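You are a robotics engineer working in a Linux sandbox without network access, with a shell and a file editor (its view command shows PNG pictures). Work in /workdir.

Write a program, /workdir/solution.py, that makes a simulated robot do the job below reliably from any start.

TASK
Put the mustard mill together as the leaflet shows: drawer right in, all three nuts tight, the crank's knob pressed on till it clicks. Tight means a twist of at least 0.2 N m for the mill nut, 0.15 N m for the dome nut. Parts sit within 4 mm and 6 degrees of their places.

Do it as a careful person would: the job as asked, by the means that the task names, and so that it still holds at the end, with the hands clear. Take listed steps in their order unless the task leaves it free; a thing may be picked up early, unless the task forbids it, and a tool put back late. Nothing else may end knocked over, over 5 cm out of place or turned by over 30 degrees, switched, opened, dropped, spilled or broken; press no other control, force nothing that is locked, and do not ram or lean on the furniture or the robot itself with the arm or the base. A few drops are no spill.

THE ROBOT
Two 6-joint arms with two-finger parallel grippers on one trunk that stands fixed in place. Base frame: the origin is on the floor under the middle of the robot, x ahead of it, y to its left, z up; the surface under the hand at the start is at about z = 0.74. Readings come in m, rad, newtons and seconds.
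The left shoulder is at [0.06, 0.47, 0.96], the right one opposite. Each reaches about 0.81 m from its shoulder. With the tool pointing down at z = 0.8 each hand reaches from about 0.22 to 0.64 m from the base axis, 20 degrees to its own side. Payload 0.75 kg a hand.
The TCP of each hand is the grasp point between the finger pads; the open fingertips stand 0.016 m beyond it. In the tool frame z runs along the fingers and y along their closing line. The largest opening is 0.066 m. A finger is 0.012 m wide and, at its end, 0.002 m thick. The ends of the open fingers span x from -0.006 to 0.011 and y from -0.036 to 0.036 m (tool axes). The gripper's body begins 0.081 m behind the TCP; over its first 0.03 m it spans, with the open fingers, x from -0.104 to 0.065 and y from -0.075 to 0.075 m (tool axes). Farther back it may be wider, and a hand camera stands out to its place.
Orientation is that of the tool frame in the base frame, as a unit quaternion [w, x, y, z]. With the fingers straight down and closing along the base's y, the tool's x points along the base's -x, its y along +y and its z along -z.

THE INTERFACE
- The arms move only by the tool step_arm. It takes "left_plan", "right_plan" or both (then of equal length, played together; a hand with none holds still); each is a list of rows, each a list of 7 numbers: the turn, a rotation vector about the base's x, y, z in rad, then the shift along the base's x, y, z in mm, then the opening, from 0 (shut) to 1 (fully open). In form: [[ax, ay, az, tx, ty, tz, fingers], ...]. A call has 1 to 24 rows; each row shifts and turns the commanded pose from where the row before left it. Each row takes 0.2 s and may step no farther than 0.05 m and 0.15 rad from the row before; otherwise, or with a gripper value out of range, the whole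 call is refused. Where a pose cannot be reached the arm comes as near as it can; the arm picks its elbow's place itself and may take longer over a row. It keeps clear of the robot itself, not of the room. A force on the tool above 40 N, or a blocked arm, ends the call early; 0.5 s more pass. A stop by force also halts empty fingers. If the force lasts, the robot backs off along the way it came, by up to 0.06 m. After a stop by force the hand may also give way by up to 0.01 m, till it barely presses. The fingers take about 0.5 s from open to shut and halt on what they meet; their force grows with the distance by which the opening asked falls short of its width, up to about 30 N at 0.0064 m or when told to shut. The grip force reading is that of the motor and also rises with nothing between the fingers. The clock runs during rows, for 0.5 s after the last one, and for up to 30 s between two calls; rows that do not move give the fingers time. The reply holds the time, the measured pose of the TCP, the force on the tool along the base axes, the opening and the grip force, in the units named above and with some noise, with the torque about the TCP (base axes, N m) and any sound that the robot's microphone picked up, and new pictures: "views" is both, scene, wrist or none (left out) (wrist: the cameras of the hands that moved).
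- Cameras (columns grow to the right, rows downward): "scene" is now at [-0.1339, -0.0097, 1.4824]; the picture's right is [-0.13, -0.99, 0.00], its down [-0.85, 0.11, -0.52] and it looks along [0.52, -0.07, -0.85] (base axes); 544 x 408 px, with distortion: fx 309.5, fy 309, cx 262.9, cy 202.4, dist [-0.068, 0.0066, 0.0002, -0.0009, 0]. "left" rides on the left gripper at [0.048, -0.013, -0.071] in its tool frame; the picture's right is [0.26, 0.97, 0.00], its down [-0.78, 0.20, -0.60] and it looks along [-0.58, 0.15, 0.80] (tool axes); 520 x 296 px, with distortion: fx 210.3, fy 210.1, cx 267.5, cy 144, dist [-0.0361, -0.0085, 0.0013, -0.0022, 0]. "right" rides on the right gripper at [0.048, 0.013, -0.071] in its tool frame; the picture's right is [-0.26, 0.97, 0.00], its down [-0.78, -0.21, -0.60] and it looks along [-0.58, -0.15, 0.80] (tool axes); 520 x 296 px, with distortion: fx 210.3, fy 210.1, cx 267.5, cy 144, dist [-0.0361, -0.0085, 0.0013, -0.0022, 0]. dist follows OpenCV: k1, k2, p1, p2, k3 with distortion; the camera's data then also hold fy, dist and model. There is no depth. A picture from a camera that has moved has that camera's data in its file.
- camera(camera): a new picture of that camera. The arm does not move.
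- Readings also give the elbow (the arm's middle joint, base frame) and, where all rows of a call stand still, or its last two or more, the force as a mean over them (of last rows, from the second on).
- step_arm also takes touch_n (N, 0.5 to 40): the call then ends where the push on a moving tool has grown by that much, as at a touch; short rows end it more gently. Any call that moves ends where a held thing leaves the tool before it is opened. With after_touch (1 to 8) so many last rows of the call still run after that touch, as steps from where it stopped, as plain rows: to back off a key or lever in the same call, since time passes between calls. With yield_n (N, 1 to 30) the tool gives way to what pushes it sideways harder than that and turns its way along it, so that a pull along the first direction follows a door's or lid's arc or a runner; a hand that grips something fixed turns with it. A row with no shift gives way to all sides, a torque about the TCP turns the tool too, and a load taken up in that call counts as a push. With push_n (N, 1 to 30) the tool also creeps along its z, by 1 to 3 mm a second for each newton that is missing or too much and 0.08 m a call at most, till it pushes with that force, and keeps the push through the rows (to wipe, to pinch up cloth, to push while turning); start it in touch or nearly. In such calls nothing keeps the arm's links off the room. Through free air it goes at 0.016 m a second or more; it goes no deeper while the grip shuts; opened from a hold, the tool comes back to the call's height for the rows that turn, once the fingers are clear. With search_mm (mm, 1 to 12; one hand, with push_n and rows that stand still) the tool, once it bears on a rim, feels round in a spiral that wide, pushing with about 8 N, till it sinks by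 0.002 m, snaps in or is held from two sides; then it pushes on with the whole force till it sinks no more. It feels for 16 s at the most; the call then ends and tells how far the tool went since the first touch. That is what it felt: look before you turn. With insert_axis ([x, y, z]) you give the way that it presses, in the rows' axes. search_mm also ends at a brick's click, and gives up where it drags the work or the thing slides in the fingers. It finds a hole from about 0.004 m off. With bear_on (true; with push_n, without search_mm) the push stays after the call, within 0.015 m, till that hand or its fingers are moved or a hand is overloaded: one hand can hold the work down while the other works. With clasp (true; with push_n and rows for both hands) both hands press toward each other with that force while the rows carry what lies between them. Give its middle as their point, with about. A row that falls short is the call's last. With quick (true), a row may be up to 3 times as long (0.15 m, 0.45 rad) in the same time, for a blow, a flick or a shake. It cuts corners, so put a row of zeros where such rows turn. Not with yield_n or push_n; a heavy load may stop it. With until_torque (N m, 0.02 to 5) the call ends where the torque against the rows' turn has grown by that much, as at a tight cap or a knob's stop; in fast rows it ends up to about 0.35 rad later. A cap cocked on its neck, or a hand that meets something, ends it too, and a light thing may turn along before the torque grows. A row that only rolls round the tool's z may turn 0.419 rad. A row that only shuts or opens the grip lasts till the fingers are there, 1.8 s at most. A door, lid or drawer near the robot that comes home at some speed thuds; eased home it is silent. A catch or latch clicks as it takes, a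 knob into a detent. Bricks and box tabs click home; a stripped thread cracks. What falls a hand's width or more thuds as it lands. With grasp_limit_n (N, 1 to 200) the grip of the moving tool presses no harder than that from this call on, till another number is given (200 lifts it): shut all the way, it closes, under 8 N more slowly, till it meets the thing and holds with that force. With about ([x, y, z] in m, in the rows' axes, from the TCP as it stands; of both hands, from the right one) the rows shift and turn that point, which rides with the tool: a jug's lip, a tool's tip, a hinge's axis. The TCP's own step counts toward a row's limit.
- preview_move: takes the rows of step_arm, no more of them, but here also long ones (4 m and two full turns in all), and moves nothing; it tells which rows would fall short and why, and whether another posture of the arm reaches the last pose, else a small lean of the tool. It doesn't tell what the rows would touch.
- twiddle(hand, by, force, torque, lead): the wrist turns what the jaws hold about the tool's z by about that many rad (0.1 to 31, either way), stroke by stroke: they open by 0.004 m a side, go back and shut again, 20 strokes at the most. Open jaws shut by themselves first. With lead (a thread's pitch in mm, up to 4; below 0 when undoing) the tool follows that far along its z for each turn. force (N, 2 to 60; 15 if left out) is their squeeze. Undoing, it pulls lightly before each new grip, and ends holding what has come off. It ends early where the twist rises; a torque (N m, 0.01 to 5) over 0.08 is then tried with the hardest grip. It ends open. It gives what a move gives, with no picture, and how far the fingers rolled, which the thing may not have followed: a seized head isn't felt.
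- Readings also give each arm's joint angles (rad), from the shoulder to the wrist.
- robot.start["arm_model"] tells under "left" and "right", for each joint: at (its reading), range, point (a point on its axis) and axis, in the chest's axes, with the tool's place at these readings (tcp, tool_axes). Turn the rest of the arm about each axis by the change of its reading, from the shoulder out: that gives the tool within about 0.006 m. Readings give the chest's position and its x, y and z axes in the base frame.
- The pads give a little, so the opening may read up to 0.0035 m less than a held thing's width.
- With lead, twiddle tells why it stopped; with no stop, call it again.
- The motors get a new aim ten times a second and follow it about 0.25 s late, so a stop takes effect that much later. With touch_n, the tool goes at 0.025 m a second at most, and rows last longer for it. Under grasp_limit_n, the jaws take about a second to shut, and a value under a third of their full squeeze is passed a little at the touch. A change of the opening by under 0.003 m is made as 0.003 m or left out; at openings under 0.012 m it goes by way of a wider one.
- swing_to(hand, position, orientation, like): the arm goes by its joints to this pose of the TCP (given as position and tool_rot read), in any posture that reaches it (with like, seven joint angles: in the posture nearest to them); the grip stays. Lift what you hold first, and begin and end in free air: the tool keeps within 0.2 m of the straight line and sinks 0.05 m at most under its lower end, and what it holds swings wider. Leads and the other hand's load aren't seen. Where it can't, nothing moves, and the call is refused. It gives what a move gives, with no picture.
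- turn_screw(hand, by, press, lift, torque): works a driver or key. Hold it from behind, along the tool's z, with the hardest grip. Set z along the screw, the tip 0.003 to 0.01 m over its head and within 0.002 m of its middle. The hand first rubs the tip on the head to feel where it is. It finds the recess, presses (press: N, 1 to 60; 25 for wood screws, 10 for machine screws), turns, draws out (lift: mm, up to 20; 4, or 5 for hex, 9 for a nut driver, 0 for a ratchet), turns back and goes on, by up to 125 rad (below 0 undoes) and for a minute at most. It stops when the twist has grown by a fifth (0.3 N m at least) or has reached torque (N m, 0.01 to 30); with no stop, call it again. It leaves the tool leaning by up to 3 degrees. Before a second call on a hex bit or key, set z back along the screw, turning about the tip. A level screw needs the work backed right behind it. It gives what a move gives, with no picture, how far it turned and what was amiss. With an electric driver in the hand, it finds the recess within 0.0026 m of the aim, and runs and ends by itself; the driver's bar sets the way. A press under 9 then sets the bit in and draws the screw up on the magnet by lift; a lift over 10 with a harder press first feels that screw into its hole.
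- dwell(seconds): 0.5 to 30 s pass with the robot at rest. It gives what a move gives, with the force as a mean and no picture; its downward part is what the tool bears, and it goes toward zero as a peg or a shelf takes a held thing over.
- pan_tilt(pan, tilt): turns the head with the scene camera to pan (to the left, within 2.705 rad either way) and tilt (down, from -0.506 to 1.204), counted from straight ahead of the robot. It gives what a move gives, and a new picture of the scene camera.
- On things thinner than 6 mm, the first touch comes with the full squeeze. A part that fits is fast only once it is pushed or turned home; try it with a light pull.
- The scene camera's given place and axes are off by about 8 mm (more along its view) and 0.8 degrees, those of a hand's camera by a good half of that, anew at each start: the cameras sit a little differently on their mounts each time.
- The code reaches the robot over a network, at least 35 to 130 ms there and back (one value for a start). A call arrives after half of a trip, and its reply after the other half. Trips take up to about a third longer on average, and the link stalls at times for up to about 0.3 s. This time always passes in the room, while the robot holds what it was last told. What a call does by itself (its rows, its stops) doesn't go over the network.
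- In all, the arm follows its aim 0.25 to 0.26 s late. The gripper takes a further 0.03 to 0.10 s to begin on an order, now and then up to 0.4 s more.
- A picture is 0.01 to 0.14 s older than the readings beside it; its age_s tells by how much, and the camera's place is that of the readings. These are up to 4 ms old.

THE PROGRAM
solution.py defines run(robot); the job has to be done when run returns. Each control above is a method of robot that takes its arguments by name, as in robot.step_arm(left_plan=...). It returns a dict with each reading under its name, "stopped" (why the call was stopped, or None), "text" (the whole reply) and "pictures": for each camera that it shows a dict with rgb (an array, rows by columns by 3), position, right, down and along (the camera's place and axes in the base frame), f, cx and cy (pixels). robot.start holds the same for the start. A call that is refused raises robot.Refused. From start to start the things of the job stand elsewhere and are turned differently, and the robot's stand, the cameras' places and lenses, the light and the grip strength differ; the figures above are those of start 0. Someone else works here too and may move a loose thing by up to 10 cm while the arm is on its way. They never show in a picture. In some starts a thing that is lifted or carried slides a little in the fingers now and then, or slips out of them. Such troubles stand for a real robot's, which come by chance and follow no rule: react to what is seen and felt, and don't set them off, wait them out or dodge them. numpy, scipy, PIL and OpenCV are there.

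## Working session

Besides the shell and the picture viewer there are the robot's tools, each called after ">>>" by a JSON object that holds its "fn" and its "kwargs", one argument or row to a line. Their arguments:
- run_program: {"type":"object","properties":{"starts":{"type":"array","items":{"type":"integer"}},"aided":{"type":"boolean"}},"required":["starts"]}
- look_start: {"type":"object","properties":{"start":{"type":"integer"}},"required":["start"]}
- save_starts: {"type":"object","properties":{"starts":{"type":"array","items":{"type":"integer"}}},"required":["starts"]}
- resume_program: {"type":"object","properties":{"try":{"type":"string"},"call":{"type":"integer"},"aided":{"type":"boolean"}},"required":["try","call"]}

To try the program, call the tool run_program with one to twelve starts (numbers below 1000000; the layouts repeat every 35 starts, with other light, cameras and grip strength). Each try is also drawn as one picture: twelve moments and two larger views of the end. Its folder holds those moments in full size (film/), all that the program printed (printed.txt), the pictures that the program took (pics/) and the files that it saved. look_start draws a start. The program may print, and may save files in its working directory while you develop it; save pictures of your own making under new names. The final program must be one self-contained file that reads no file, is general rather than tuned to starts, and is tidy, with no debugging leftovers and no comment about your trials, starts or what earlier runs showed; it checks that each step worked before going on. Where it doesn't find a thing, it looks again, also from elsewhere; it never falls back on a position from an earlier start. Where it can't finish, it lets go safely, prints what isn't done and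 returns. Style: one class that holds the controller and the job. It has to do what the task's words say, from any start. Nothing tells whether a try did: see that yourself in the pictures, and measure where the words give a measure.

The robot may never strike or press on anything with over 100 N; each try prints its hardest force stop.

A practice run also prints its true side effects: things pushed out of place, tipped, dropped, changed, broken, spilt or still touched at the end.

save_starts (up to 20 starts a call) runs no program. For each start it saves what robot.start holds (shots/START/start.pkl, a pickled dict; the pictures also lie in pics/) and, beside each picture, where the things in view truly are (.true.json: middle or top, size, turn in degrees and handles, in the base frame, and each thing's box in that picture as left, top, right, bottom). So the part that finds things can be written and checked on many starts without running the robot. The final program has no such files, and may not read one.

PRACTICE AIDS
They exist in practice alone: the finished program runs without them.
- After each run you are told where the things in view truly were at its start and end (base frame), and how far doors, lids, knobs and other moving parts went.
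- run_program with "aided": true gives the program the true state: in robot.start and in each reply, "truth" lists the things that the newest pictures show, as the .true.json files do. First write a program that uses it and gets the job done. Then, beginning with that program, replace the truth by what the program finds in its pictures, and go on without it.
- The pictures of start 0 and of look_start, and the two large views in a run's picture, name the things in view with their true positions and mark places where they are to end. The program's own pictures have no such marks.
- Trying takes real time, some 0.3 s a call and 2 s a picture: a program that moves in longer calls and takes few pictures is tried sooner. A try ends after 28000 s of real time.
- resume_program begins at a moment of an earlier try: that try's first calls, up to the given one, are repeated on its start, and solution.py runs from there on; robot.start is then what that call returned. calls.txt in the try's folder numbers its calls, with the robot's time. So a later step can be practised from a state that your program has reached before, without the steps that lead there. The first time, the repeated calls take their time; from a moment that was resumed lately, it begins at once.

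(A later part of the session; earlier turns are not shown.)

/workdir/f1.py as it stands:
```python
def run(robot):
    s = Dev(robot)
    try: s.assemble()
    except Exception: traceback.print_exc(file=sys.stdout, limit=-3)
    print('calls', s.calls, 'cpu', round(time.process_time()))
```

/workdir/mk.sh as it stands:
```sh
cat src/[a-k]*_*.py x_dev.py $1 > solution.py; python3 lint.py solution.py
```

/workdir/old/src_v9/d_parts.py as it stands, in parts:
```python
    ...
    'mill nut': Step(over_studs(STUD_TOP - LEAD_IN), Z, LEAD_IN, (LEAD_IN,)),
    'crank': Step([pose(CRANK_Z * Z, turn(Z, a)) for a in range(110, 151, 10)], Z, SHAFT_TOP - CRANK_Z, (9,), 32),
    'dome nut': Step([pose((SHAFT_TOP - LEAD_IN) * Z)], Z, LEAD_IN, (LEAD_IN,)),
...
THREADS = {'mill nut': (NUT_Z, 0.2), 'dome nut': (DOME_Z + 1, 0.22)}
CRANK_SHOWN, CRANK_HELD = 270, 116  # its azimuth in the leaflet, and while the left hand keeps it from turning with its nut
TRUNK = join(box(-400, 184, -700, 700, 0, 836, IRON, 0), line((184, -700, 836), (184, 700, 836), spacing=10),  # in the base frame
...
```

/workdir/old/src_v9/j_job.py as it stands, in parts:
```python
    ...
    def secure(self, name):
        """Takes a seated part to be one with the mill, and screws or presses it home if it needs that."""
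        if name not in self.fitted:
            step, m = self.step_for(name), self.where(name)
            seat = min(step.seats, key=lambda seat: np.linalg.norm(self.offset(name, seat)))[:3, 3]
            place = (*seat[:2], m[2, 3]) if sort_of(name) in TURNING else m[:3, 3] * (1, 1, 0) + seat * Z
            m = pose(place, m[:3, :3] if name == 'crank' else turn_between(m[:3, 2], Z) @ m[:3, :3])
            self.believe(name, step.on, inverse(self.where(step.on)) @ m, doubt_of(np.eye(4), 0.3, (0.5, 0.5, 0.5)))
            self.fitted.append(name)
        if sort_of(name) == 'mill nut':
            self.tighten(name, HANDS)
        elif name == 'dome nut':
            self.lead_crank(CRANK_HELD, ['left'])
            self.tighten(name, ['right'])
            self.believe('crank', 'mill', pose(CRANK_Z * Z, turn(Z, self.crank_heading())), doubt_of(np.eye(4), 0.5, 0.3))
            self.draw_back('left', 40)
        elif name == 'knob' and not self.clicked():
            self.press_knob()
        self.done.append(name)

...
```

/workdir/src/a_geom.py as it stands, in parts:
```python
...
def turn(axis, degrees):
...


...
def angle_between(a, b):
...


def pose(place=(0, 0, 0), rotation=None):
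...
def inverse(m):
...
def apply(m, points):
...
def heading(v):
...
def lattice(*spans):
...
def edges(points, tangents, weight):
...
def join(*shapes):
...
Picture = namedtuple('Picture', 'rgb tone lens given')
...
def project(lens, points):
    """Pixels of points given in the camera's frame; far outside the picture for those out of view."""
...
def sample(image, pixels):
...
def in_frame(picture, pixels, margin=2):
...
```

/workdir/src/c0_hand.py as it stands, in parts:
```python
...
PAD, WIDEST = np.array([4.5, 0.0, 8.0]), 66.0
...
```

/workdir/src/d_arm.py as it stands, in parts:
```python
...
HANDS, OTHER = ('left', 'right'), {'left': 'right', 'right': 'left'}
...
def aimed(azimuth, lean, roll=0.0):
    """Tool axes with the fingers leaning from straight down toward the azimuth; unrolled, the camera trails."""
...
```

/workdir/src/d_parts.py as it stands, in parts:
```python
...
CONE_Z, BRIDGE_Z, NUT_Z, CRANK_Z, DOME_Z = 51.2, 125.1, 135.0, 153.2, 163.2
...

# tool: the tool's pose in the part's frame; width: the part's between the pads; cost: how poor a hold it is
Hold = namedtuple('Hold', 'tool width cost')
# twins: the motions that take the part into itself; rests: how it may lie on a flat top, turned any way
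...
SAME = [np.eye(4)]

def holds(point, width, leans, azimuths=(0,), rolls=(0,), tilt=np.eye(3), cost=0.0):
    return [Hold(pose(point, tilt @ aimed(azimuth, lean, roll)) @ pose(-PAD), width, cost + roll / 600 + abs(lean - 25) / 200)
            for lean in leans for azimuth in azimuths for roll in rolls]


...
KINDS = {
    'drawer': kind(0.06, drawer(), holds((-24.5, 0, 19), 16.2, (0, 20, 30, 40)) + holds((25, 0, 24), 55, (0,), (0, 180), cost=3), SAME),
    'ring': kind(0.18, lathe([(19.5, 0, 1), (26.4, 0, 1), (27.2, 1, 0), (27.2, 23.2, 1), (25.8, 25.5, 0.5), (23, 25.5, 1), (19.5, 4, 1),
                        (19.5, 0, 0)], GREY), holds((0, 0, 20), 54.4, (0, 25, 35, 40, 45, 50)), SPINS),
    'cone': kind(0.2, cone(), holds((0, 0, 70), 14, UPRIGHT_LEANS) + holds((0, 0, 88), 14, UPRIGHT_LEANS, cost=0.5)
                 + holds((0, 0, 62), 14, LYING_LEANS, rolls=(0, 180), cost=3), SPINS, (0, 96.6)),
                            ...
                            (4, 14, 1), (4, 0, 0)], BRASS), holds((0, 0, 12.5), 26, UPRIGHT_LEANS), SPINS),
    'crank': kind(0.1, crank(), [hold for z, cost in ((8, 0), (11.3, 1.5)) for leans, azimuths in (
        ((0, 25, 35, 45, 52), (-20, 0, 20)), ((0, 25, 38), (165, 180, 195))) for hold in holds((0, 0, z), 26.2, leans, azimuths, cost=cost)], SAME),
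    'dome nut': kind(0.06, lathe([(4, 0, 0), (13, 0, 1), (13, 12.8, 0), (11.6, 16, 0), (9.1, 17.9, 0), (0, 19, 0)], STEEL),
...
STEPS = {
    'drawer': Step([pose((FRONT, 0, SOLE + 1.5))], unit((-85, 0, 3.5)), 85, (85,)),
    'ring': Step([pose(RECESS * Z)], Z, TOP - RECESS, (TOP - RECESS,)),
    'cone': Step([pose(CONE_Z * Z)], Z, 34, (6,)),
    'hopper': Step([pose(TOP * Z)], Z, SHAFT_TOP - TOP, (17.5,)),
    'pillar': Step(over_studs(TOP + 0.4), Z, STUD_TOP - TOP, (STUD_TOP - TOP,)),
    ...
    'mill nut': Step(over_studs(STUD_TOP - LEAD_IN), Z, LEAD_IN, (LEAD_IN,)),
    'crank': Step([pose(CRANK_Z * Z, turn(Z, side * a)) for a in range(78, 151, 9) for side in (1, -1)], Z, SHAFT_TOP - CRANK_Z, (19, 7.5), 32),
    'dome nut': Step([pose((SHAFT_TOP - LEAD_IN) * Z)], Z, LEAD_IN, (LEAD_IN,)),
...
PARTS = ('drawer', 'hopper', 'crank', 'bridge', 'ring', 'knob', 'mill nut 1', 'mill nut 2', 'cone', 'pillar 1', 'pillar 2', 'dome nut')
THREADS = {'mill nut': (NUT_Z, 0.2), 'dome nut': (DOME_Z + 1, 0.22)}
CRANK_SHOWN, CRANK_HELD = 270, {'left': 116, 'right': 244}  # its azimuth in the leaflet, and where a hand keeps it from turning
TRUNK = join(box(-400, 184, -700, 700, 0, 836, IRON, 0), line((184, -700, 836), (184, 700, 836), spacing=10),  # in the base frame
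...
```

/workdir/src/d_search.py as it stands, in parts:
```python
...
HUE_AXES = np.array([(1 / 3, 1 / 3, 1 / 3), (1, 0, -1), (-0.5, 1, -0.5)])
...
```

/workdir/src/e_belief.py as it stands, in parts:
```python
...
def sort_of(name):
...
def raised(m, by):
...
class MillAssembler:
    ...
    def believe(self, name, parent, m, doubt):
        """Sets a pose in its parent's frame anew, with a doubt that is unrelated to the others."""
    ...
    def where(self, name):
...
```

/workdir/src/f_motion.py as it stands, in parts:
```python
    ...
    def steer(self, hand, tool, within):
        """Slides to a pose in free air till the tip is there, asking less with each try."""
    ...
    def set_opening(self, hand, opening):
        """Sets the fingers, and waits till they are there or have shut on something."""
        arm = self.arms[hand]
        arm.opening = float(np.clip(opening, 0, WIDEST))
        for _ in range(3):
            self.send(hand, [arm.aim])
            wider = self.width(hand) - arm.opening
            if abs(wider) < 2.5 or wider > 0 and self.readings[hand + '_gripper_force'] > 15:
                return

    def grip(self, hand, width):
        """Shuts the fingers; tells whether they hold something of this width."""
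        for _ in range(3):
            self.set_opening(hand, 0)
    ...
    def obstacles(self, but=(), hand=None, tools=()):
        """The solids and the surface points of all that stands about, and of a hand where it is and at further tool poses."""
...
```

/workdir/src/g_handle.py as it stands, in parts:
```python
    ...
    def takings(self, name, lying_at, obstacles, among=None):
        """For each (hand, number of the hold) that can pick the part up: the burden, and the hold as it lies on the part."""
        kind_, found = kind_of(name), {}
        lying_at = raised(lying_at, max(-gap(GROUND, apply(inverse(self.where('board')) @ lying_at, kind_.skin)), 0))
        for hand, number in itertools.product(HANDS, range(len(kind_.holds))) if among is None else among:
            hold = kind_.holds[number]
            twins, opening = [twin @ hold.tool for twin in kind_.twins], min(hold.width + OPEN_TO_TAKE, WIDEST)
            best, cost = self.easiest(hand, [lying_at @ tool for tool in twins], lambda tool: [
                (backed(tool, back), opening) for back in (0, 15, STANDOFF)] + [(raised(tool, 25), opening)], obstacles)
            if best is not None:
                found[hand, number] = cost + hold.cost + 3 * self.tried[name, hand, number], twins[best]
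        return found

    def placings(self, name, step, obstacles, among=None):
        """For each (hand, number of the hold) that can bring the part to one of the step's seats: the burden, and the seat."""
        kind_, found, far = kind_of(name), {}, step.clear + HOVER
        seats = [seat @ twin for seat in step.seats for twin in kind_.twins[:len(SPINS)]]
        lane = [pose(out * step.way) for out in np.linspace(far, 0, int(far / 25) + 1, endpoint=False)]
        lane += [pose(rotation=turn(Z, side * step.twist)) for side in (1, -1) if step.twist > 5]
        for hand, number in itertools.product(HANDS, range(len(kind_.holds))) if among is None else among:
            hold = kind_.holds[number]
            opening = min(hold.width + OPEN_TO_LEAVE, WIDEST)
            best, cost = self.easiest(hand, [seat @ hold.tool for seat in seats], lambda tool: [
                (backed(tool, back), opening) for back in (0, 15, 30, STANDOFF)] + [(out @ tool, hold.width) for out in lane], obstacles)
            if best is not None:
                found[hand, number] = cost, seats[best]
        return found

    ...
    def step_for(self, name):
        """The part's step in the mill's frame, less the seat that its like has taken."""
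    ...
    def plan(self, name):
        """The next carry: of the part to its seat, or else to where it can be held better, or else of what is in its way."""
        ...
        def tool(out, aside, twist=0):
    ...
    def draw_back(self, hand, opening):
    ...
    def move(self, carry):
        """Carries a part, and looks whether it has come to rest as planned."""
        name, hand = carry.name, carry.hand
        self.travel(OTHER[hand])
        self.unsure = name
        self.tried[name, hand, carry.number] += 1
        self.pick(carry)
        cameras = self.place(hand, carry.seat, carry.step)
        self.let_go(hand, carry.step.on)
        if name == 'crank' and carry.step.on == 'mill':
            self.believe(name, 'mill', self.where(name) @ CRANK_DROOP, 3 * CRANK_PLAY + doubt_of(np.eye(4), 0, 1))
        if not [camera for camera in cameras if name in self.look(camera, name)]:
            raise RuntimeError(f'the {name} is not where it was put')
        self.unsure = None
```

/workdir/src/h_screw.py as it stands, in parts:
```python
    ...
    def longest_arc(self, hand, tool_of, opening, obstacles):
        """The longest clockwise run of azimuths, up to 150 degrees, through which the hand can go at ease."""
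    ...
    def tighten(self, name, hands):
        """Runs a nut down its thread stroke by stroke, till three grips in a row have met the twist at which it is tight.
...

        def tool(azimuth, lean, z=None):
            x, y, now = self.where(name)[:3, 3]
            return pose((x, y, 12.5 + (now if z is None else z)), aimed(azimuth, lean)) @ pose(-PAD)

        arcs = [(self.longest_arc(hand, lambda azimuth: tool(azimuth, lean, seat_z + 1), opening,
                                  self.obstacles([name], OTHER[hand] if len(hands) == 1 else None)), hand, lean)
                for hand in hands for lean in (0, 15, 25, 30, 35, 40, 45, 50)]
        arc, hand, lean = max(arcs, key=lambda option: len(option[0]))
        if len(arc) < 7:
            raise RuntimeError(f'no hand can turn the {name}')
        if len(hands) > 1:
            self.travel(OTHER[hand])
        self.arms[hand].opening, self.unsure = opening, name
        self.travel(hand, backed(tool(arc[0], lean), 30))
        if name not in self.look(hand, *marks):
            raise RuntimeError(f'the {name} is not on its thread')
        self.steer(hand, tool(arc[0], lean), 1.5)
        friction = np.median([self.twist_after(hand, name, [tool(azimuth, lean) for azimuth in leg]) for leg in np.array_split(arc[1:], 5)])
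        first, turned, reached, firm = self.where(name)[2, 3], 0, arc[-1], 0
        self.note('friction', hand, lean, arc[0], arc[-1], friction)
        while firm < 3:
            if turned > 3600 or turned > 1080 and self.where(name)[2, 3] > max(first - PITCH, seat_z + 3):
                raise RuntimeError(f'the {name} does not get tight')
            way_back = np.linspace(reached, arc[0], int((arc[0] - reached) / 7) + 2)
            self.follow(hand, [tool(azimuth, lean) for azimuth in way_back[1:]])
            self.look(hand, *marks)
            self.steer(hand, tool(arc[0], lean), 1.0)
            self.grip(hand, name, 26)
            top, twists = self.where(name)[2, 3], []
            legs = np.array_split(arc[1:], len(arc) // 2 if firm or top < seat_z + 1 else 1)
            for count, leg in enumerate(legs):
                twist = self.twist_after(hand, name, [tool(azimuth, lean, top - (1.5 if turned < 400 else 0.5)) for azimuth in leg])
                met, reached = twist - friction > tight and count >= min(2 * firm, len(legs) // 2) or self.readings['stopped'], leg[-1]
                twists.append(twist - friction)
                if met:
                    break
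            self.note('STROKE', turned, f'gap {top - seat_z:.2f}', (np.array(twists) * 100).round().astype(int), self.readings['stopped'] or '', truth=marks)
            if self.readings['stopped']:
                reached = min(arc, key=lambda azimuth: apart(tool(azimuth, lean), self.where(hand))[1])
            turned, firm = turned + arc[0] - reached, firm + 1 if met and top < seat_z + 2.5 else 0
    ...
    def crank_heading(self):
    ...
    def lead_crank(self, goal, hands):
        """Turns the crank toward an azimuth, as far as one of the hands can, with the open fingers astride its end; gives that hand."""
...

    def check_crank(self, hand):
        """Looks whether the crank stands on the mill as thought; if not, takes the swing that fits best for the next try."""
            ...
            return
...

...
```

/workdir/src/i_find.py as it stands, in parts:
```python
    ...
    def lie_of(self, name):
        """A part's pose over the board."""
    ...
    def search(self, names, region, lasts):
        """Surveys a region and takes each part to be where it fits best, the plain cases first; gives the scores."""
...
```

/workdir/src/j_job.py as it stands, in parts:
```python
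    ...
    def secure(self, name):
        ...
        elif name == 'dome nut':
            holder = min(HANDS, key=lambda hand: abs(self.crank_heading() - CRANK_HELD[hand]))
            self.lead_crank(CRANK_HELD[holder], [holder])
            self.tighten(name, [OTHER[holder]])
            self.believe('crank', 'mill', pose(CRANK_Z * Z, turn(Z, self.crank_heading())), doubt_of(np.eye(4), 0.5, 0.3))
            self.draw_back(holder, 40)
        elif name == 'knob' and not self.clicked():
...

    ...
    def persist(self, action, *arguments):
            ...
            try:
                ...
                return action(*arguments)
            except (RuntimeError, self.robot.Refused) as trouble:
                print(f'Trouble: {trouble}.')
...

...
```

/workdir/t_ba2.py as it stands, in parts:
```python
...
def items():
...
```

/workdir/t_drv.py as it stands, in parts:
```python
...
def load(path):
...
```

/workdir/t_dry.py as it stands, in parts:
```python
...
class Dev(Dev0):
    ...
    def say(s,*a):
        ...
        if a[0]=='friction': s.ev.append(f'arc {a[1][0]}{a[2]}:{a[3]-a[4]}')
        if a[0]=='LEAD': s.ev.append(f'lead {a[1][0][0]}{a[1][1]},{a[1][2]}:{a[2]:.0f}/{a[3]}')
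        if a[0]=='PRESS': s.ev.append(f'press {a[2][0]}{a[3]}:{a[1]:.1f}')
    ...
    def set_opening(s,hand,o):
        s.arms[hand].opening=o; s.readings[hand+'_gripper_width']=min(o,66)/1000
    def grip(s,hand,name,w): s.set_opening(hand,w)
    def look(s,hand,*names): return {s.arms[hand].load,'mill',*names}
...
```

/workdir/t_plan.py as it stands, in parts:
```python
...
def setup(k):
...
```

```bash
cd /workdir && cat > /tmp/col3.py <<'E'
import sys,re; sys.argv=['t_dry.py']; exec(open('/workdir/t_dry.py').read())
def red(D, name='crank'):
    rgb = cv2.imdecode(D['png'], 1).astype(np.float32); tone = np.log(rgb + 40)
    px = project(D['lens'], apply(inverse(D['board'] @ D['camera']) @ D['parts'][name], lattice(range(-8, 87, 2), [0], [5])))
    px = px[in_frame(Picture(rgb, None, None, None), px)]
    g = sample(tone, px) @ HUE_AXES[2] if len(px) else np.zeros(1)
    return len(px), np.percentile(g, 20)
res = []
for d in sorted(glob.glob('runs/041_*') + glob.glob('runs/037_*')):
    for k in open(d + '/log.txt').read().split('\n'):
        m = re.search(r' look .*crank (\d\.\d+/\d+)', k)
        if m:
            n = int(k[1:].split()[0]); D = pickle.load(open(f'{d}/fit_{n:04d}.pkl', 'rb'))
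            c, g = red(D); res.append((round(float(g), 3), c, d[5:], n, m[1]))
res.sort(reverse=True); print(len(res), *[r for r in res if r[0] > -0.16 and not (r[2]=='041_start47' and r[3]>1146 or r[2]=='041_start50' and r[3]>1029)][:40], sep='\n'); print(res[len(res)//2])
print([r[0] for r in res if (r[2]=='041_start47' and r[3]>1144 or r[2]=='041_start50' and r[3]>1027)])
E
OMP_NUM_THREADS=1 python3 /tmp/col3.py
```

```text
1910
(0.008, 48, '037_start7', 1236, '0.80/64')
(0.008, 48, '037_start7', 1188, '0.78/62')
(0.007, 48, '041_start55', 1416, '0.74/91')
(0.006, 48, '037_start7', 1212, '0.80/64')
(0.006, 48, '037_start7', 1178, '0.80/61')
(0.005, 48, '037_start7', 1229, '0.78/65')
(0.004, 48, '037_start7', 1151, '0.88/62')
(0.004, 48, '037_start2', 1267, '0.78/65')
(0.004, 48, '037_start2', 1241, '0.78/63')
(0.003, 48, '037_start7', 1141, '0.74/57')
(0.003, 48, '037_start2', 1256, '0.80/63')
(0.002, 48, '037_start2', 1223, '0.79/64')
(0.002, 48, '037_start2', 1174, '0.82/59')
(0.002, 48, '037_start2', 1167, '0.82/58')
(0.001, 48, '037_start2', 1275, '0.86/63')
(0.0, 48, '037_start2', 1205, '0.83/62')
(0.0, 48, '037_start2', 1198, '0.78/62')
(0.0, 48, '037_start2', 1191, '0.84/60')
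(-0.0, 48, '037_start2', 1136, '0.74/58')
(0.0, 0, '041_start65', 1740, '0.71/36')
(0.0, 0, '041_start55', 1559, '0.84/24')
(0.0, 0, '041_start49', 1564, '0.80/15')
(0.0, 0, '041_start45', 1430, '0.85/25')
(0.0, 0, '041_start44', 1258, '0.90/12')
(0.0, 0, '041_start40', 1674, '0.67/21')
(0.0, 0, '041_start39', 1771, '0.60/20')
(0.0, 0, '037_start8', 1621, '0.68/23')
(0.0, 0, '037_start8', 1564, '0.90/23')
(0.0, 0, '037_start8', 1556, '0.93/25')
(0.0, 0, '037_start8', 1548, '0.86/23')
(0.0, 0, '037_start8', 1540, '0.84/21')
(0.0, 0, '037_start8', 1532, '0.83/23')
(0.0, 0, '037_start8', 1524, '0.89/23')
(0.0, 0, '037_start8', 1516, '0.85/23')
(0.0, 0, '037_start8', 1508, '0.86/18')
(0.0, 0, '037_start7', 1294, '0.89/23')
(0.0, 0, '037_start6', 1317, '0.89/18')
(0.0, 0, '037_start32', 1295, '0.92/19')
(0.0, 0, '037_start26', 1459, '0.77/14')
(0.0, 0, '037_start21', 1441, '0.92/15')
(-0.275, 48, '037_start8', 1114, '0.62/124')
[0.019, 0.016, 0.013, 0.012, 0.007, 0.007, 0.005, 0.005, 0.005, 0.005, 0.005, 0.004, 0.004, 0.004, 0.004, 0.004, 0.003, 0.003, 0.003, 0.003, 0.002, 0.002, 0.001, 0.001, 0.001, 0.001, 0.001, 0.0, -0.0, -0.0, -0.0, -0.0, -0.001, -0.001, -0.001, -0.001, -0.001, -0.002, -0.002, -0.002, -0.002, -0.002, -0.002, -0.002, -0.002, -0.003, -0.003, -0.003, -0.003, -0.003, -0.003, -0.003, -0.004, -0.004, -0.004, -0.004, -0.004, -0.004, -0.005, -0.005, -0.005, -0.005, -0.005, -0.005, -0.005, -0.006, -0.006, -0.006, -0.006, -0.006, -0.006, -0.006, -0.006, -0.008, -0.008, -0.008, -0.008, -0.008, -0.008, -0.009, -0.011, -0.014, -0.021, -0.021, -0.029, -0.032, -0.032, -0.032, -0.032, -0.033, -0.033, -0.033, -0.033, -0.034, -0.034, -0.034, -0.034, -0.034, -0.034, -0.036, -0.036, -0.036, -0.036, -0.037, -0.037, -0.037, -0.037, -0.037, -0.037, -0.038, -0.038, -0.038, -0.038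, -0.038, -0.038, -0.038, -0.038, -0.039, -0.039, -0.039, -0.039, -0.04, -0.04, -0.04, -0.043, -0.044]
```

```bash
cd /workdir && python3 - <<'E'
def sub(path, a, b, n=1):
    t = open(path).read(); assert t.count(a) == n, (path, a, t.count(a)); open(path, 'w').write(t.replace(a, b))
f = 'src/h_screw.py'
sub(f, '''        def tool(azimuth, lean, z=None):
            x, y, now = self.where(name)[:3, 3]
            return pose((x, y, 12.5 + (now if z is None else z)), aimed(azimuth, lean)) @ pose(-PAD)

        arcs = [(self.longest_arc(hand, lambda azimuth: tool(azimuth, lean, seat_z + 1), opening,
''', '''        def tool(azimuth, lean, lower=0.0):
            x, y, z = self.where(name)[:3, 3]
            return pose((x, y, max(z + 10.5, seat_z + 12.5) - lower), aimed(azimuth, lean)) @ pose(-PAD)

        first = self.where(name)[2, 3]
        arcs = [(self.longest_arc(hand, lambda azimuth: tool(azimuth, lean, max(first - seat_z - 3, -1)), opening,
''')
sub(f, "first, turned, reached, firm = self.where(name)[2, 3], 0, arc[-1], 0", "turned, reached, firm = 0, arc[-1], 0")
sub(f, '''            self.look(hand, *marks)
            self.steer(hand, tool(arc[0], lean), 1.0)
            self.grip(hand, name, 26)
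''', '''            for _ in range(3):
                self.look(hand, *marks)
                self.steer(hand, tool(arc[0], lean), 1.0)
                if self.grip(hand, 26):
                    break
                self.set_opening(hand, opening)
            else:
                raise RuntimeError(f'the grip missed the {name}')
''')
sub(f, "tool(azimuth, lean, top - (1.5 if turned < 400 else 0.5))", "tool(azimuth, lean, 1.5 if turned < 400 else 0.5)")
sub(f, '''    def check_crank(self, hand):''', '''    def crank_looks_red(self):
        """Whether the last picture is red where the crank is thought to be, as the leaflet's drawings can feign its edges."""
        picture, along = self.view.picture, apply(inverse(self.view.camera) @ self.lie_of('crank'), lattice(range(-8, 87, 2), [0], [5]))
        return np.percentile(sample(picture.tone, project(picture.lens, along)) @ HUE_AXES[2], 25) < -0.1

    def check_crank(self, hand):''')
sub('src/g_handle.py', "if name in self.look(camera, name)]:", "if name in self.look(camera, name) and (name != 'crank' or self.crank_looks_red())]:")
sub('src/j_job.py', "except (RuntimeError, self.robot.Refused) as trouble:", "except Exception as trouble:")
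sub('t_dry.py', "def grip(s,hand,name,w): s.set_opening(hand,w)", "def grip(s,hand,w): s.set_opening(hand,w); return True\n    def crank_looks_red(s): return True")
sub('t_dry.py', "        if a[0]=='LEAD':", "        if a[0]=='PLAN' and a[1]=='crank': s.ev.append(f'CRANK {a[2][0]} {a[3]} {a[5]}'.replace('cost ','').replace(' lean ','/').replace(' az',''))\n        if a[0]=='LEAD':")
E
sh mk.sh f1.py; export OMP_NUM_THREADS=1; (timeout 570 python3 t_dry.py $(seq 0 16) > dry_a.txt 2>&1 &  timeout 570 python3 t_dry.py $(seq 17 34) > dry_b.txt 2>&1; wait); cat dry_a.txt dry_b.txt | sed 's/arc [a-z0-9:]*|arc [a-z0-9:]*|//'
```

```text
0 [510 -67] 3560 CRANK l board 12.5 pick 0/0 place 0/0|CRANK r mill 6.5 pick 75/25 place 42/25|lead r70,0:4/3|arc l50:70|lead r45,0:9/8|press r[30, 15]:2.7 32s OK
1 [560 -17] 3508 nopost drawer|CRANK l board 15.0 pick 0/0 place 0/0|CRANK r mill 8.3 pick 75/38 place 42/38|lead r70,0:4/3|arc l50:75|lead r58,0:9/8|press r[30, 25]:4.6 27s OK
2 [ 510 -117] 3460 CRANK l board 12.1 pick 13/6 place 0/0|CRANK r mill 6.3 pick 105/25 place 45/25|lead r70,0:11/10|TROUBLE no hand can turn the dome nut ['put_on:1893', 'secure:2054', 'secure:1877', 'tighten:1584'] None|lead r70,-15:3/2|TROUBLE no hand can turn the dome nut ['put_on:1893', 'secure:2054', 'secure:1877', 'tighten:1584'] None|lead r70,-15:3/2|lead r70,-15:3/2|lead r70,-15:3/2|lead r70,-15:3/2|lead r70,-15:3/2 37s Stopped, as the trouble lasts. Not done: knob, dome nut.
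3 [510 -67] 2558 TROUBLE no hand can bring the crank to its place ['put_on:1898'] crank|TROUBLE no hand can bring the crank to its place ['put_on:1898'] crank 70s Stopped, as the trouble lasts. Not done: crank, knob, dome nut.
4 [560 -17] 3505 nopost drawer|CRANK l board 15.3 pick 0/0 place 0/0|CRANK r mill 8.3 pick 75/38 place 42/38|lead r70,0:4/3|arc l50:75|lead r58,0:9/8|press r[30, 25]:4.6 27s OK
5 [560 -17] 3473 CRANK l board 14.9 pick 0/0 place 0/0|CRANK r mill 8.3 pick 75/38 place 42/38|lead r70,0:4/3|arc l50:75|lead r58,0:9/8|press r[30, 25]:4.6 25s OK
6 [ 460 -117] 3764 nopost drawer|CRANK l board 12.0 pick -86/6 place 0/0|CRANK r mill 6.2 pick -67/0 place 0/0|lead l70,0:7/6|arc r0:150|lead r45,30:20/40|lead r70,30:15/22|lead r45,0:10/9|press r[30, 0]:0.8 44s OK
7 [510 -17] 3624 CRANK l mill 7.5 pick -147/38 place -48/38|lead l70,0:6/5|arc r50:115|lead l45,0:21/40|lead r45,-15:22/21|press r[45, 15]:3.5 34s OK
8 [560 -17] 3437 nopost drawer|CRANK l board 13.4 pick -123/8 place 0/0|CRANK r mill 8.3 pick 75/38 place 42/38|lead r70,0:4/3|arc l50:75|lead r58,0:9/8|press r[30, 25]:4.6 25s OK
9 [560 -17] 3509 CRANK l board 14.4 pick 157/15 place 0/0|CRANK r mill 8.3 pick 75/38 place 42/38|lead r70,0:4/3|arc l50:75|lead r58,0:9/8|press r[30, 25]:4.6 25s OK
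10 [560 -17] 3413 nopost drawer|CRANK l board 13.7 pick -135/10 place 0/0|CRANK r mill 8.3 pick 75/38 place 42/38|lead r70,0:4/3|arc l50:75|lead r58,0:9/8|press r[30, 25]:4.6 26s OK
11 [ 510 -117] 3759 CRANK l board 12.7 pick -106/11 place 0/0|CRANK r mill 6.3 pick 105/25 place 45/25|lead r70,0:11/10|TROUBLE no hand can turn the dome nut ['put_on:1893', 'secure:2054', 'secure:1877', 'tighten:1584'] None|lead r70,-15:3/2|TROUBLE no hand can turn the dome nut ['put_on:1893', 'secure:2054', 'secure:1877', 'tighten:1584'] None|lead r70,-15:3/2|lead r70,-15:3/2|lead r70,-15:3/2|lead r70,-15:3/2|lead r70,-15:3/2 42s Stopped, as the trouble lasts. Not done: knob, dome nut.
12 [ 510 -117] 3494 CRANK l board 10.6 pick -61/7 place 0/0|CRANK r mill 6.3 pick 105/25 place 45/25|lead r70,0:11/10|TROUBLE no hand can turn the dome nut ['put_on:1893', 'secure:2054', 'secure:1877', 'tighten:1584'] None|lead r70,-15:3/2|TROUBLE no hand can turn the dome nut ['put_on:1893', 'secure:2054', 'secure:1877', 'tighten:1584'] None|lead r70,-15:3/2|lead r70,-15:3/2|lead r70,-15:3/2|lead r70,-15:3/2|lead r70,-15:3/2 36s Stopped, as the trouble lasts. Not done: knob, dome nut.
13 [510 -67] 3472 CRANK l board 12.1 pick 16/6 place 0/0|CRANK r mill 6.5 pick 75/25 place 42/25|lead r70,0:4/3|arc l50:70|lead r45,0:9/8|press r[30, 15]:2.7 22s OK
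14 [560 -17] 3576 CRANK l board 14.8 pick 0/0 place 0/0|CRANK r mill 8.3 pick 75/38 place 42/38|lead r70,0:4/3|arc l50:75|lead r58,0:9/8|press r[30, 25]:4.6 18s OK
15 [560 -17] 3697 CRANK l board 13.3 pick 0/0 place 0/0|CRANK r mill 8.3 pick 75/38 place 42/38|lead r70,0:4/3|arc l50:75|lead r58,0:9/8|press r[30, 25]:4.6 21s OK
16 [ 510 -167] 3011 CRANK r mill 11.8 pick 40/35 place 78/35|lead l58,15:1/11|TROUBLE no hand can turn the crank ['put_on:1893', 'secure:2054', 'secure:1876', 'lead_crank:1646'] None|lead l58,15:1/11|TROUBLE no hand can turn the crank ['put_on:1893', 'secure:2054', 'secure:1876', 'lead_crank:1646'] None|lead l58,15:1/11|lead l58,15:1/11|lead l58,15:1/11|lead l58,15:1/11|lead l58,15:1/11 29s Stopped, as the trouble lasts. Not done: knob, dome nut.
17 [560 -17] 3448 CRANK l board 14.5 pick 0/0 place 0/0|CRANK r mill 8.3 pick 75/38 place 42/38|lead r70,0:4/3|arc l50:75|lead r58,0:9/8|press r[30, 25]:4.6 25s OK
18 [560 -17] 3422 nopost drawer|CRANK l board 12.7 pick 0/0 place 0/0|CRANK r mill 8.3 pick 75/38 place 42/38|lead r70,0:4/3|arc l50:75|lead r58,0:9/8|press r[30, 25]:4.6 25s OK
19 [560 -17] 3436 nopost drawer|CRANK l board 13.1 pick -61/6 place 0/0|CRANK r mill 8.3 pick 75/38 place 42/38|lead r70,0:4/3|arc l50:75|lead r58,0:9/8|press r[30, 25]:4.6 25s OK
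20 [ 410 -167] 3778 CRANK l board 11.3 pick -109/6 place 0/0|CRANK r mill 5.0 pick 162/0 place 0/0|lead l45,15:10/9|arc r30:130|lead r45,15:23/40|lead r70,15:13/19|lead r70,-15:9/8|press r[30, 0]:0.7 46s OK
21 [560 -17] 3575 CRANK l board 14.3 pick 0/0 place 0/0|CRANK r mill 8.3 pick 75/38 place 42/38|lead r70,0:4/3|arc l50:75|lead r58,0:9/8|press r[30, 25]:4.6 26s OK
22 [560 -17] 3396 CRANK l board 15.0 pick 106/12 place 0/0|CRANK r mill 8.3 pick 75/38 place 42/38|lead r70,0:4/3|arc l50:75|lead r58,0:9/8|press r[30, 25]:4.6 24s OK
23 [560 -17] 3516 nopost drawer|CRANK l board 18.2 pick -118/8 place 0/0|CRANK r mill 8.3 pick 75/38 place 42/38|lead r70,0:4/3|arc l50:75|lead r58,0:9/8|press r[30, 25]:4.6 25s OK
24 [510 -67] 2659 TROUBLE no hand can bring the crank to its place ['put_on:1898'] crank|TROUBLE no hand can bring the crank to its place ['put_on:1898'] crank 74s Stopped, as the trouble lasts. Not done: crank, knob, dome nut.
25 [560 -17] 3452 nopost drawer|CRANK l board 14.3 pick 0/0 place 0/0|CRANK r mill 8.3 pick 75/38 place 42/38|lead r70,0:4/3|arc l50:75|lead r58,0:9/8|press r[30, 25]:4.6 27s OK
26 [560 -67] 3488 CRANK l board 13.2 pick 0/0 place 0/0|CRANK r mill 7.0 pick 90/38 place 39/38|lead r70,0:9/8|TROUBLE no hand can turn the dome nut ['put_on:1893', 'secure:2054', 'secure:1877', 'tighten:1584'] None|lead r45,0:3/2|TROUBLE no hand can turn the dome nut ['put_on:1893', 'secure:2054', 'secure:1877', 'tighten:1584'] None|lead r45,0:3/2|lead r45,0:3/2|lead r45,0:3/2|lead r45,0:3/2|lead r45,0:3/2 31s Stopped, as the trouble lasts. Not done: knob, dome nut.
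27 [560 -17] 3661 CRANK l board 14.3 pick 0/0 place 0/0|CRANK r mill 8.3 pick 75/38 place 42/38|lead r70,0:4/3|arc l50:75|lead r58,0:9/8|press r[30, 25]:4.6 31s OK
28 [560 -17] 2847 nopost drawer|CRANK l mill 11.2 pick -74/46 place -58/52|lead r58,0:1/11|TROUBLE no hand can turn the crank ['put_on:1893', 'secure:2054', 'secure:1876', 'lead_crank:1646'] None|lead r58,0:1/11|TROUBLE no hand can turn the crank ['put_on:1893', 'secure:2054', 'secure:1876', 'lead_crank:1646'] None|lead r58,0:1/11|lead r58,0:1/11|lead r58,0:1/11|lead r58,0:1/11|lead r58,0:1/11 23s Stopped, as the trouble lasts. Not done: knob, dome nut.
29 [560 -67] 3536 CRANK l board 13.0 pick 0/0 place 0/0|CRANK r mill 7.0 pick 90/38 place 39/38|lead r70,0:9/8|TROUBLE no hand can turn the dome nut ['put_on:1893', 'secure:2054', 'secure:1877', 'tighten:1584'] None|lead r45,0:3/2|TROUBLE no hand can turn the dome nut ['put_on:1893', 'secure:2054', 'secure:1877', 'tighten:1584'] None|lead r45,0:3/2|lead r45,0:3/2|lead r45,0:3/2|lead r45,0:3/2|lead r45,0:3/2 34s Stopped, as the trouble lasts. Not done: knob, dome nut.
30 [560 -17] 3630 nopost drawer|CRANK l board 14.2 pick 0/0 place 0/0|CRANK r mill 8.3 pick 75/38 place 42/38|lead r70,0:4/3|arc l50:75|lead r58,0:9/8|press r[30, 25]:4.6 29s OK
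31 [ 510 -167] 2997 CRANK r mill 3.7 pick 75/39 place 87/45|lead l58,0:1/9|TROUBLE no hand can turn the crank ['put_on:1893', 'secure:2054', 'secure:1876', 'lead_crank:1646'] None|lead l58,0:1/9|TROUBLE no hand can turn the crank ['put_on:1893', 'secure:2054', 'secure:1876', 'lead_crank:1646'] None|lead l58,0:1/9|lead l58,0:1/9|lead l58,0:1/9|lead l58,0:1/9|lead l58,0:1/9 22s Stopped, as the trouble lasts. Not done: knob, dome nut.
32 [460 -17] 3544 CRANK l mill 6.2 pick 37/37 place -51/38|lead l70,0:3/2|arc r40:130|lead l45,0:22/40|lead r45,-30:15/20|lead r45,0:8/7|press r[255, 0]:2.4 23s OK
33 [560 -17] 2578 TROUBLE no hand can bring the crank to its place ['put_on:1898'] crank|TROUBLE no hand can bring the crank to its place ['put_on:1898'] crank 29s Stopped, as the trouble lasts. Not done: crank, knob, dome nut.
34 [560 -17] 3576 CRANK l board 14.4 pick 0/0 place 0/0|CRANK r mill 8.3 pick 75/38 place 42/38|lead r70,0:4/3|arc l50:75|lead r58,0:9/8|press r[30, 25]:4.6 25s OK
```

```bash
cd /workdir && cat > /tmp/cr.py <<'E'
import sys; ks=list(map(int,sys.argv[1:])); sys.argv[0]='y'; exec(open('/workdir/t_plan.py').read())
def ready(k):
    s=setup(k)
    for n in PARTS:
        if sort_of(n) in ('crank','dome nut','knob'): continue
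        st=STEPS[sort_of(n)]; m=st.seats[n.endswith('2')]
        if sort_of(n)=='mill nut': m=raised(m,NUT_Z-m[2,3])
        s.believe(n,'mill',m,np.eye(6)); s.fitted.append(n)
    return s
def lab(i):
    T=KINDS['crank'].holds[i].tool; return f'{apply(T,PAD)[0]:.0f},z{apply(T,PAD)[2]:.0f},{heading(-T[:3,0]):.0f}/{angle_between(T[:3,2],-Z):.0f}'
if __name__=='__main__':
  for k in ks:
    s=ready(k); ob=s.obstacles(but=['crank']); m=s.where('crank')
    t=s.takings('crank',m,ob); p=s.placings('crank',s.step_for('crank'),ob)
    print(k,s.axis[:2],'hub',m[:3,3],'heading',round(heading(m[:3,0])),'tilt',round(angle_between(m[:3,2],Z)))
    print('  take ',' '.join(f'{h[0]}{lab(i)}:{c:.1f}' for (h,i),(c,_) in sorted(t.items(),key=lambda a:a[1][0])[:12]))
    print('  place',' '.join(f'{h[0]}{lab(i)}@{heading(m_[:3,0]):.0f}:{c:.1f}' for (h,i),(c,m_) in sorted(p.items(),key=lambda a:a[1][0]) if 100<heading(m_[:3,0])<160)[:400])
E
python3 - <<'E'
def sub(path, a, b, n=1):
    t = open(path).read(); assert t.count(a) == n, (path, a, t.count(a)); open(path, 'w').write(t.replace(a, b))
sub('/workdir/src/d_parts.py', "turn(Z, side * a)) for a in range(78, 151, 9) for side in (1, -1)]", "turn(Z, a)) for a in range(110, 151, 10)]")
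sub('/workdir/src/d_parts.py', "CRANK_SHOWN, CRANK_HELD = 270, {'left': 116, 'right': 244}  # its azimuth in the leaflet, and where a hand keeps it from turning", "CRANK_SHOWN, CRANK_HELD = 270, 116  # its azimuth in the leaflet, and while the left hand keeps it from turning with its nut")
sub('/workdir/src/j_job.py', '''            holder = min(HANDS, key=lambda hand: abs(self.crank_heading() - CRANK_HELD[hand]))
            self.lead_crank(CRANK_HELD[holder], [holder])
            self.tighten(name, [OTHER[holder]])
''', '''            self.lead_crank(CRANK_HELD, ['left'])
            self.tighten(name, ['right'])
''')
sub('/workdir/src/j_job.py', "self.draw_back(holder, 40)", "self.draw_back('left', 40)")
E
sh mk.sh f1.py; OMP_NUM_THREADS=1 python3 /tmp/cr.py 0 1 2 3 8 16 20 24 26 33
```

```text
0 [510. -67.] hub [-126.1  358.4   -0.1] heading -73 tilt 0
  take  l0,z11,20/0:3.8 l0,z11,-0/0:3.8 l0,z11,-20/0:3.8 l0,z11,165/0:3.9 l0,z11,180/0:3.9 l0,z11,-165/0:4.1 l0,z11,165/25:5.0 l0,z11,-20/25:5.0 l0,z11,180/25:5.1 l0,z11,-20/52:5.2 l0,z11,-20/35:5.2 l0,z11,-0/25:5.3
  place r0,z8,-20/52@110:16.9 r0,z11,-20/52@110:20.9
1 [560. -17.] hub [-112.4  252.9   -0.2] heading -152 tilt 0
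  take  l0,z11,-20/0:4.5 l0,z11,165/0:4.7 l0,z11,165/25:5.7 l0,z11,-20/25:5.9 l0,z11,180/0:6.0 l0,z11,165/38:6.2 l0,z11,-0/0:6.4 l0,z11,-20/35:6.9 l0,z11,180/25:7.1 l0,z11,180/38:7.4 l0,z11,-0/25:8.0 l0,z11,-0/35:8.5
  place 
2 [ 510. -117.] hub [-216.6  291.8    0.9] heading 13 tilt 6
  take  l0,z11,20/0:3.5 l0,z11,-0/0:3.6 l0,z11,180/25:4.0 l0,z11,-20/0:4.1 l0,z11,180/38:4.3 l0,z11,-165/38:4.5 l0,z11,-165/25:4.5 l0,z11,165/25:4.5 l0,z11,165/38:5.0
  place r0,z8,-20/45@110:2.4 r0,z8,-20/35@110:2.4 r0,z8,-20/52@110:2.5 r0,z11,-20/52@110:2.5 r0,z8,-20/25@110:2.5 r0,z11,-20/45@110:2.5 r0,z11,-20/35@110:2.6 r0,z11,-20/25@110:2.6 r0,z8,-165/25@150:2.7 r0,z8,-165/38@150:2.7 r0,z11,-165/25@150:2.8 r0,z11,-165/38@150:2.8
3 [510. -67.] hub [-116.2  289.1    4.9] heading 162 tilt 23
  take  
  place r0,z8,-20/52@110:16.9 r0,z11,-20/52@110:20.9
8 [560. -17.] hub [-181.9  351.2    5. ] heading -33 tilt 8
  take  l0,z11,-0/0:2.9 l0,z11,20/0:2.9 l0,z11,-20/0:2.9 l0,z11,165/0:3.1 l0,z11,180/0:3.4 l0,z11,-0/52:3.6 l0,z8,-0/0:3.6 l0,z8,20/0:3.7 l0,z8,-20/0:3.7 l0,z11,20/52:3.7 l0,z11,165/25:3.8 l0,z11,-0/45:3.8
  place 
16 [ 510. -167.] hub [-183.2  318.5   -0.2] heading 40 tilt 0
  take  l0,z11,-20/0:4.0 l0,z11,165/0:4.2 l0,z11,165/25:5.3 l0,z11,-0/0:5.3 l0,z11,180/0:5.4 l0,z11,-20/25:5.5 l0,z11,165/38:5.8 l0,z11,180/25:5.9 l0,z11,180/38:6.5 l0,z11,-20/35:6.7 l0,z11,-0/25:8.1 l0,z11,-0/35:9.0
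  place r0,z11,-165/25@150:1.4 r0,z8,-165/25@150:1.4 r0,z11,-165/38@150:1.5 r0,z8,-165/38@150:1.5 r0,z11,-20/25@110:1.6 r0,z8,-20/25@110:1.6 r0,z8,-20/35@110:1.6 r0,z8,-20/45@110:1.7 r0,z11,-20/35@110:1.7 r0,z11,-20/52@110:1.8 r0,z8,-20/52@110:1.8 r0,z11,-20/45@110:1.8 r0,z8,180/25@150:1.9 r0,z11,180/25@150:1.9 r0,z8,20/0@140:2.0 r0,z8,165/0@120:2.0 r0,z8,-0/0@140:2.0 r0,z8,180/0@110:2.0 r0,z11,20/0@140:2
20 [ 410. -167.] hub [-106.1  381.5   -0.1] heading -109 tilt 6
  take  l0,z11,-20/0:3.6 l0,z11,165/0:3.7 l0,z8,20/25:3.8 l0,z11,-165/0:3.9 l0,z11,20/0:3.9 l0,z11,-0/0:4.0 l0,z11,180/0:4.1 l0,z11,165/25:4.1 l0,z11,-20/25:4.2 l0,z11,-20/45:4.2 l0,z11,-20/35:4.3 l0,z11,20/25:4.6
  place r0,z11,-20/0@110:1.1 r0,z8,-20/0@110:1.1 r0,z11,-20/25@110:1.1 r0,z11,-165/0@140:1.1 r0,z8,-20/25@110:1.1 r0,z11,-0/0@110:1.1 r0,z8,-165/0@140:1.1 r0,z11,180/0@150:1.1 r0,z11,-165/25@150:1.2 r0,z8,-0/0@110:1.2 r0,z8,180/0@150:1.2 r0,z11,165/0@150:1.2 r0,z8,-165/25@150:1.2 r0,z11,20/0@110:1.2 r0,z8,165/0@150:1.2 r0,z8,-0/25@110:1.2 r0,z8,20/0@110:1.2 r0,z8,-165/38@140:1.2 r0,z8,180/25@150:1.2 r0,z1
24 [510. -67.] hub [-179.3  263.9   -0.1] heading 91 tilt 0
  take  
  place r0,z8,-20/52@110:16.9 r0,z11,-20/52@110:20.9
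26 [560. -67.] hub [-92.5 335.4  -0.2] heading 170 tilt 0
  take  l0,z11,180/0:3.8 l0,z11,-165/0:3.8 l0,z11,165/0:4.0 l0,z11,20/0:4.0 l0,z11,-0/0:4.5 l0,z11,-165/25:5.3 l0,z11,20/25:5.5 l0,z11,180/25:5.6 l0,z11,180/38:6.0 l0,z11,-0/25:6.1 l0,z11,-165/38:6.3 l0,z11,20/35:6.6
  place 
33 [560. -17.] hub [-165.9  252.5    3.4] heading 116 tilt 17
  take  
  place 
```

```bash
cd /workdir && python3 - <<'E'
def sub(path, a, b, n=1):
    t = open(path).read(); assert t.count(a) == n, (path, a, t.count(a)); open(path, 'w').write(t.replace(a, b))
f='src/d_parts.py'
sub(f, '''[hold for z, cost in ((8, 0), (11.3, 1.5)) for leans, azimuths in (
        ((0, 25, 35, 45, 52), (-20, 0, 20)), ((0, 25, 38), (165, 180, 195))) for hold in holds((0, 0, z), 26.2, leans, azimuths, cost=cost)], SAME),''',
'''holds((0, 0, 11.3), 26.2, (0, 25, 38), (-18, 0, 18, 165, 180, 195))
                  + holds((0, 0, 11.3), 26.2, (45, 52), (-18, 160, 200), cost=1)
                  + [hold for x in (26, 40, 54) for hold in holds((x, 0, 11.3), 13.4, (0, 25, 45), (0, 180), firm=False)], SAME),''')
sub(f, '''# tool: the tool's pose in the part's frame; width: the part's between the pads; cost: how poor a hold it is
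Hold = namedtuple('Hold', 'tool width cost')''', '''# tool: the tool's pose in the part's frame; width: the part's between the pads; cost: how poor a hold it is;
# firm: whether the part can be pushed home in it
Hold = namedtuple('Hold', 'tool width cost firm')''')
sub(f, "tilt=np.eye(3), cost=0.0):", "tilt=np.eye(3), cost=0.0, firm=True):")
sub(f, "cost + roll / 600 + abs(lean - 25) / 200)", "cost + roll / 600 + abs(lean - 25) / 200, firm)")
f='src/g_handle.py'
sub(f, "turn(Z, side * step.twist)) for side in (1, -1) if step.twist > 5]", "turn(Z, side * 0.7 * step.twist)) for side in (1, -1) if step.twist > 5]")
sub(f, "            if best is not None:\n                found[hand, number] = cost, seats[best]", "            if best is not None and (hold.firm or not step.gates):\n                found[hand, number] = cost, seats[best]")
E
sh mk.sh f1.py; cat > /tmp/cr2.py <<'E'
import sys; ks=list(map(int,sys.argv[1:])); sys.argv=sys.argv[:1]; __name__='x'; _k=ks; exec(open('/tmp/cr.py').read())
for k in _k:
    s=ready(k); out=[]; t0=time.time()
    for i in range(4):
        c=s.plan('crank')
        if not c: out.append('NONE'); break
        P=s.where(c.name)@c.taken
        out.append(f'{c.name} {c.hand[0]} {lab(c.number) if c.name=="crank" else ""} {c.step.on} {c.cost:.1f} @{heading(c.seat[:3,0]):.0f}')
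        s.believe(c.name,'mill',c.seat,np.eye(6))
        if c.step.on=='mill': break
    print(k,s.axis[:2].astype(int),' | '.join(out),f'{time.time()-t0:.0f}s',flush=True)
E
export OMP_NUM_THREADS=1; (timeout 570 python3 /tmp/cr2.py $(seq 0 16) > dry_a.txt 2>&1 &  timeout 570 python3 /tmp/cr2.py $(seq 17 34) > dry_b.txt 2>&1; wait); cat dry_a.txt dry_b.txt
```

```text
0 [510 -67] crank l 0,z11,-160/45 mill 8.0 @110 1s
1 [560 -17] crank l 0,z11,160/45 mill 8.7 @150 1s
2 [ 510 -117] crank l 40,z11,-0/0 board 8.8 @-90 | crank r 0,z11,-165/38 mill 5.7 @150 2s
3 [510 -67] crank l 54,z11,180/0 board 13.9 @90 | crank l 0,z11,160/45 mill 7.0 @150 3s
4 [560 -17] crank l 0,z11,160/52 mill 9.2 @150 1s
5 [560 -17] crank l 0,z11,160/52 mill 7.2 @150 1s
6 [ 460 -117] crank l 0,z11,160/52 mill 6.7 @140 2s
7 [510 -17] crank l 0,z11,165/38 mill 5.7 @150 1s
8 [560 -17] crank l 0,z11,160/45 mill 6.0 @150 0s
9 [560 -17] crank l 0,z11,-160/52 mill 6.1 @120 1s
10 [560 -17] crank l 0,z11,160/52 mill 6.7 @150 0s
11 [ 510 -117] crank l 26,z11,-0/0 board 9.8 @-90 | crank r 0,z11,-165/25 mill 5.5 @150 2s
12 [ 510 -117] crank l 0,z11,165/0 board 8.4 @-90 | crank r 0,z11,-165/25 mill 5.5 @150 2s
13 [510 -67] crank l 0,z11,-160/45 mill 5.7 @110 1s
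14 [560 -17] crank l 0,z11,-160/45 mill 9.3 @120 1s
15 [560 -17] crank l 0,z11,-160/52 mill 6.3 @120 0s
16 [ 510 -167] crank l 54,z11,180/0 board 9.2 @90 | crank r 0,z11,18/0 mill 4.5 @150 3s
17 [560 -17] crank l 0,z11,160/45 mill 8.0 @150 1s
18 [560 -17] crank l 0,z11,160/52 mill 4.2 @150 1s
19 [560 -17] crank l 0,z11,-160/45 mill 4.2 @120 1s
20 [ 410 -167] crank l 40,z11,180/0 board 7.0 @150 | crank r 0,z11,-165/0 mill 3.7 @150 7s
21 [560 -17] crank l 0,z11,160/45 mill 7.8 @150 1s
22 [560 -17] crank l 0,z11,-165/38 mill 9.9 @120 1s
23 [560 -17] crank l 0,z11,160/52 mill 8.9 @150 1s
24 [510 -67] crank l 26,z11,180/0 board 11.9 @90 | crank l 0,z11,160/45 mill 7.0 @150 3s
25 [560 -17] crank l 0,z11,-165/38 mill 8.3 @120 1s
26 [560 -67] crank l 0,z11,160/52 mill 11.5 @150 1s
27 [560 -17] crank l 0,z11,160/52 mill 7.0 @150 1s
28 [560 -17] crank l 0,z11,-160/45 mill 4.5 @120 0s
29 [560 -67] crank l 0,z11,160/52 mill 10.2 @150 1s
30 [560 -17] crank l 0,z11,160/52 mill 5.1 @150 0s
31 [ 510 -167] crank r 0,z11,-18/38 mill 3.7 @110 1s
32 [460 -17] crank l 0,z11,-165/25 mill 4.6 @110 1s
33 [560 -17] crank l 54,z11,180/0 board 12.6 @90 | crank l 0,z11,-160/52 mill 6.8 @120 1s
34 [560 -17] crank l 0,z11,160/52 mill 7.1 @150 1s
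```

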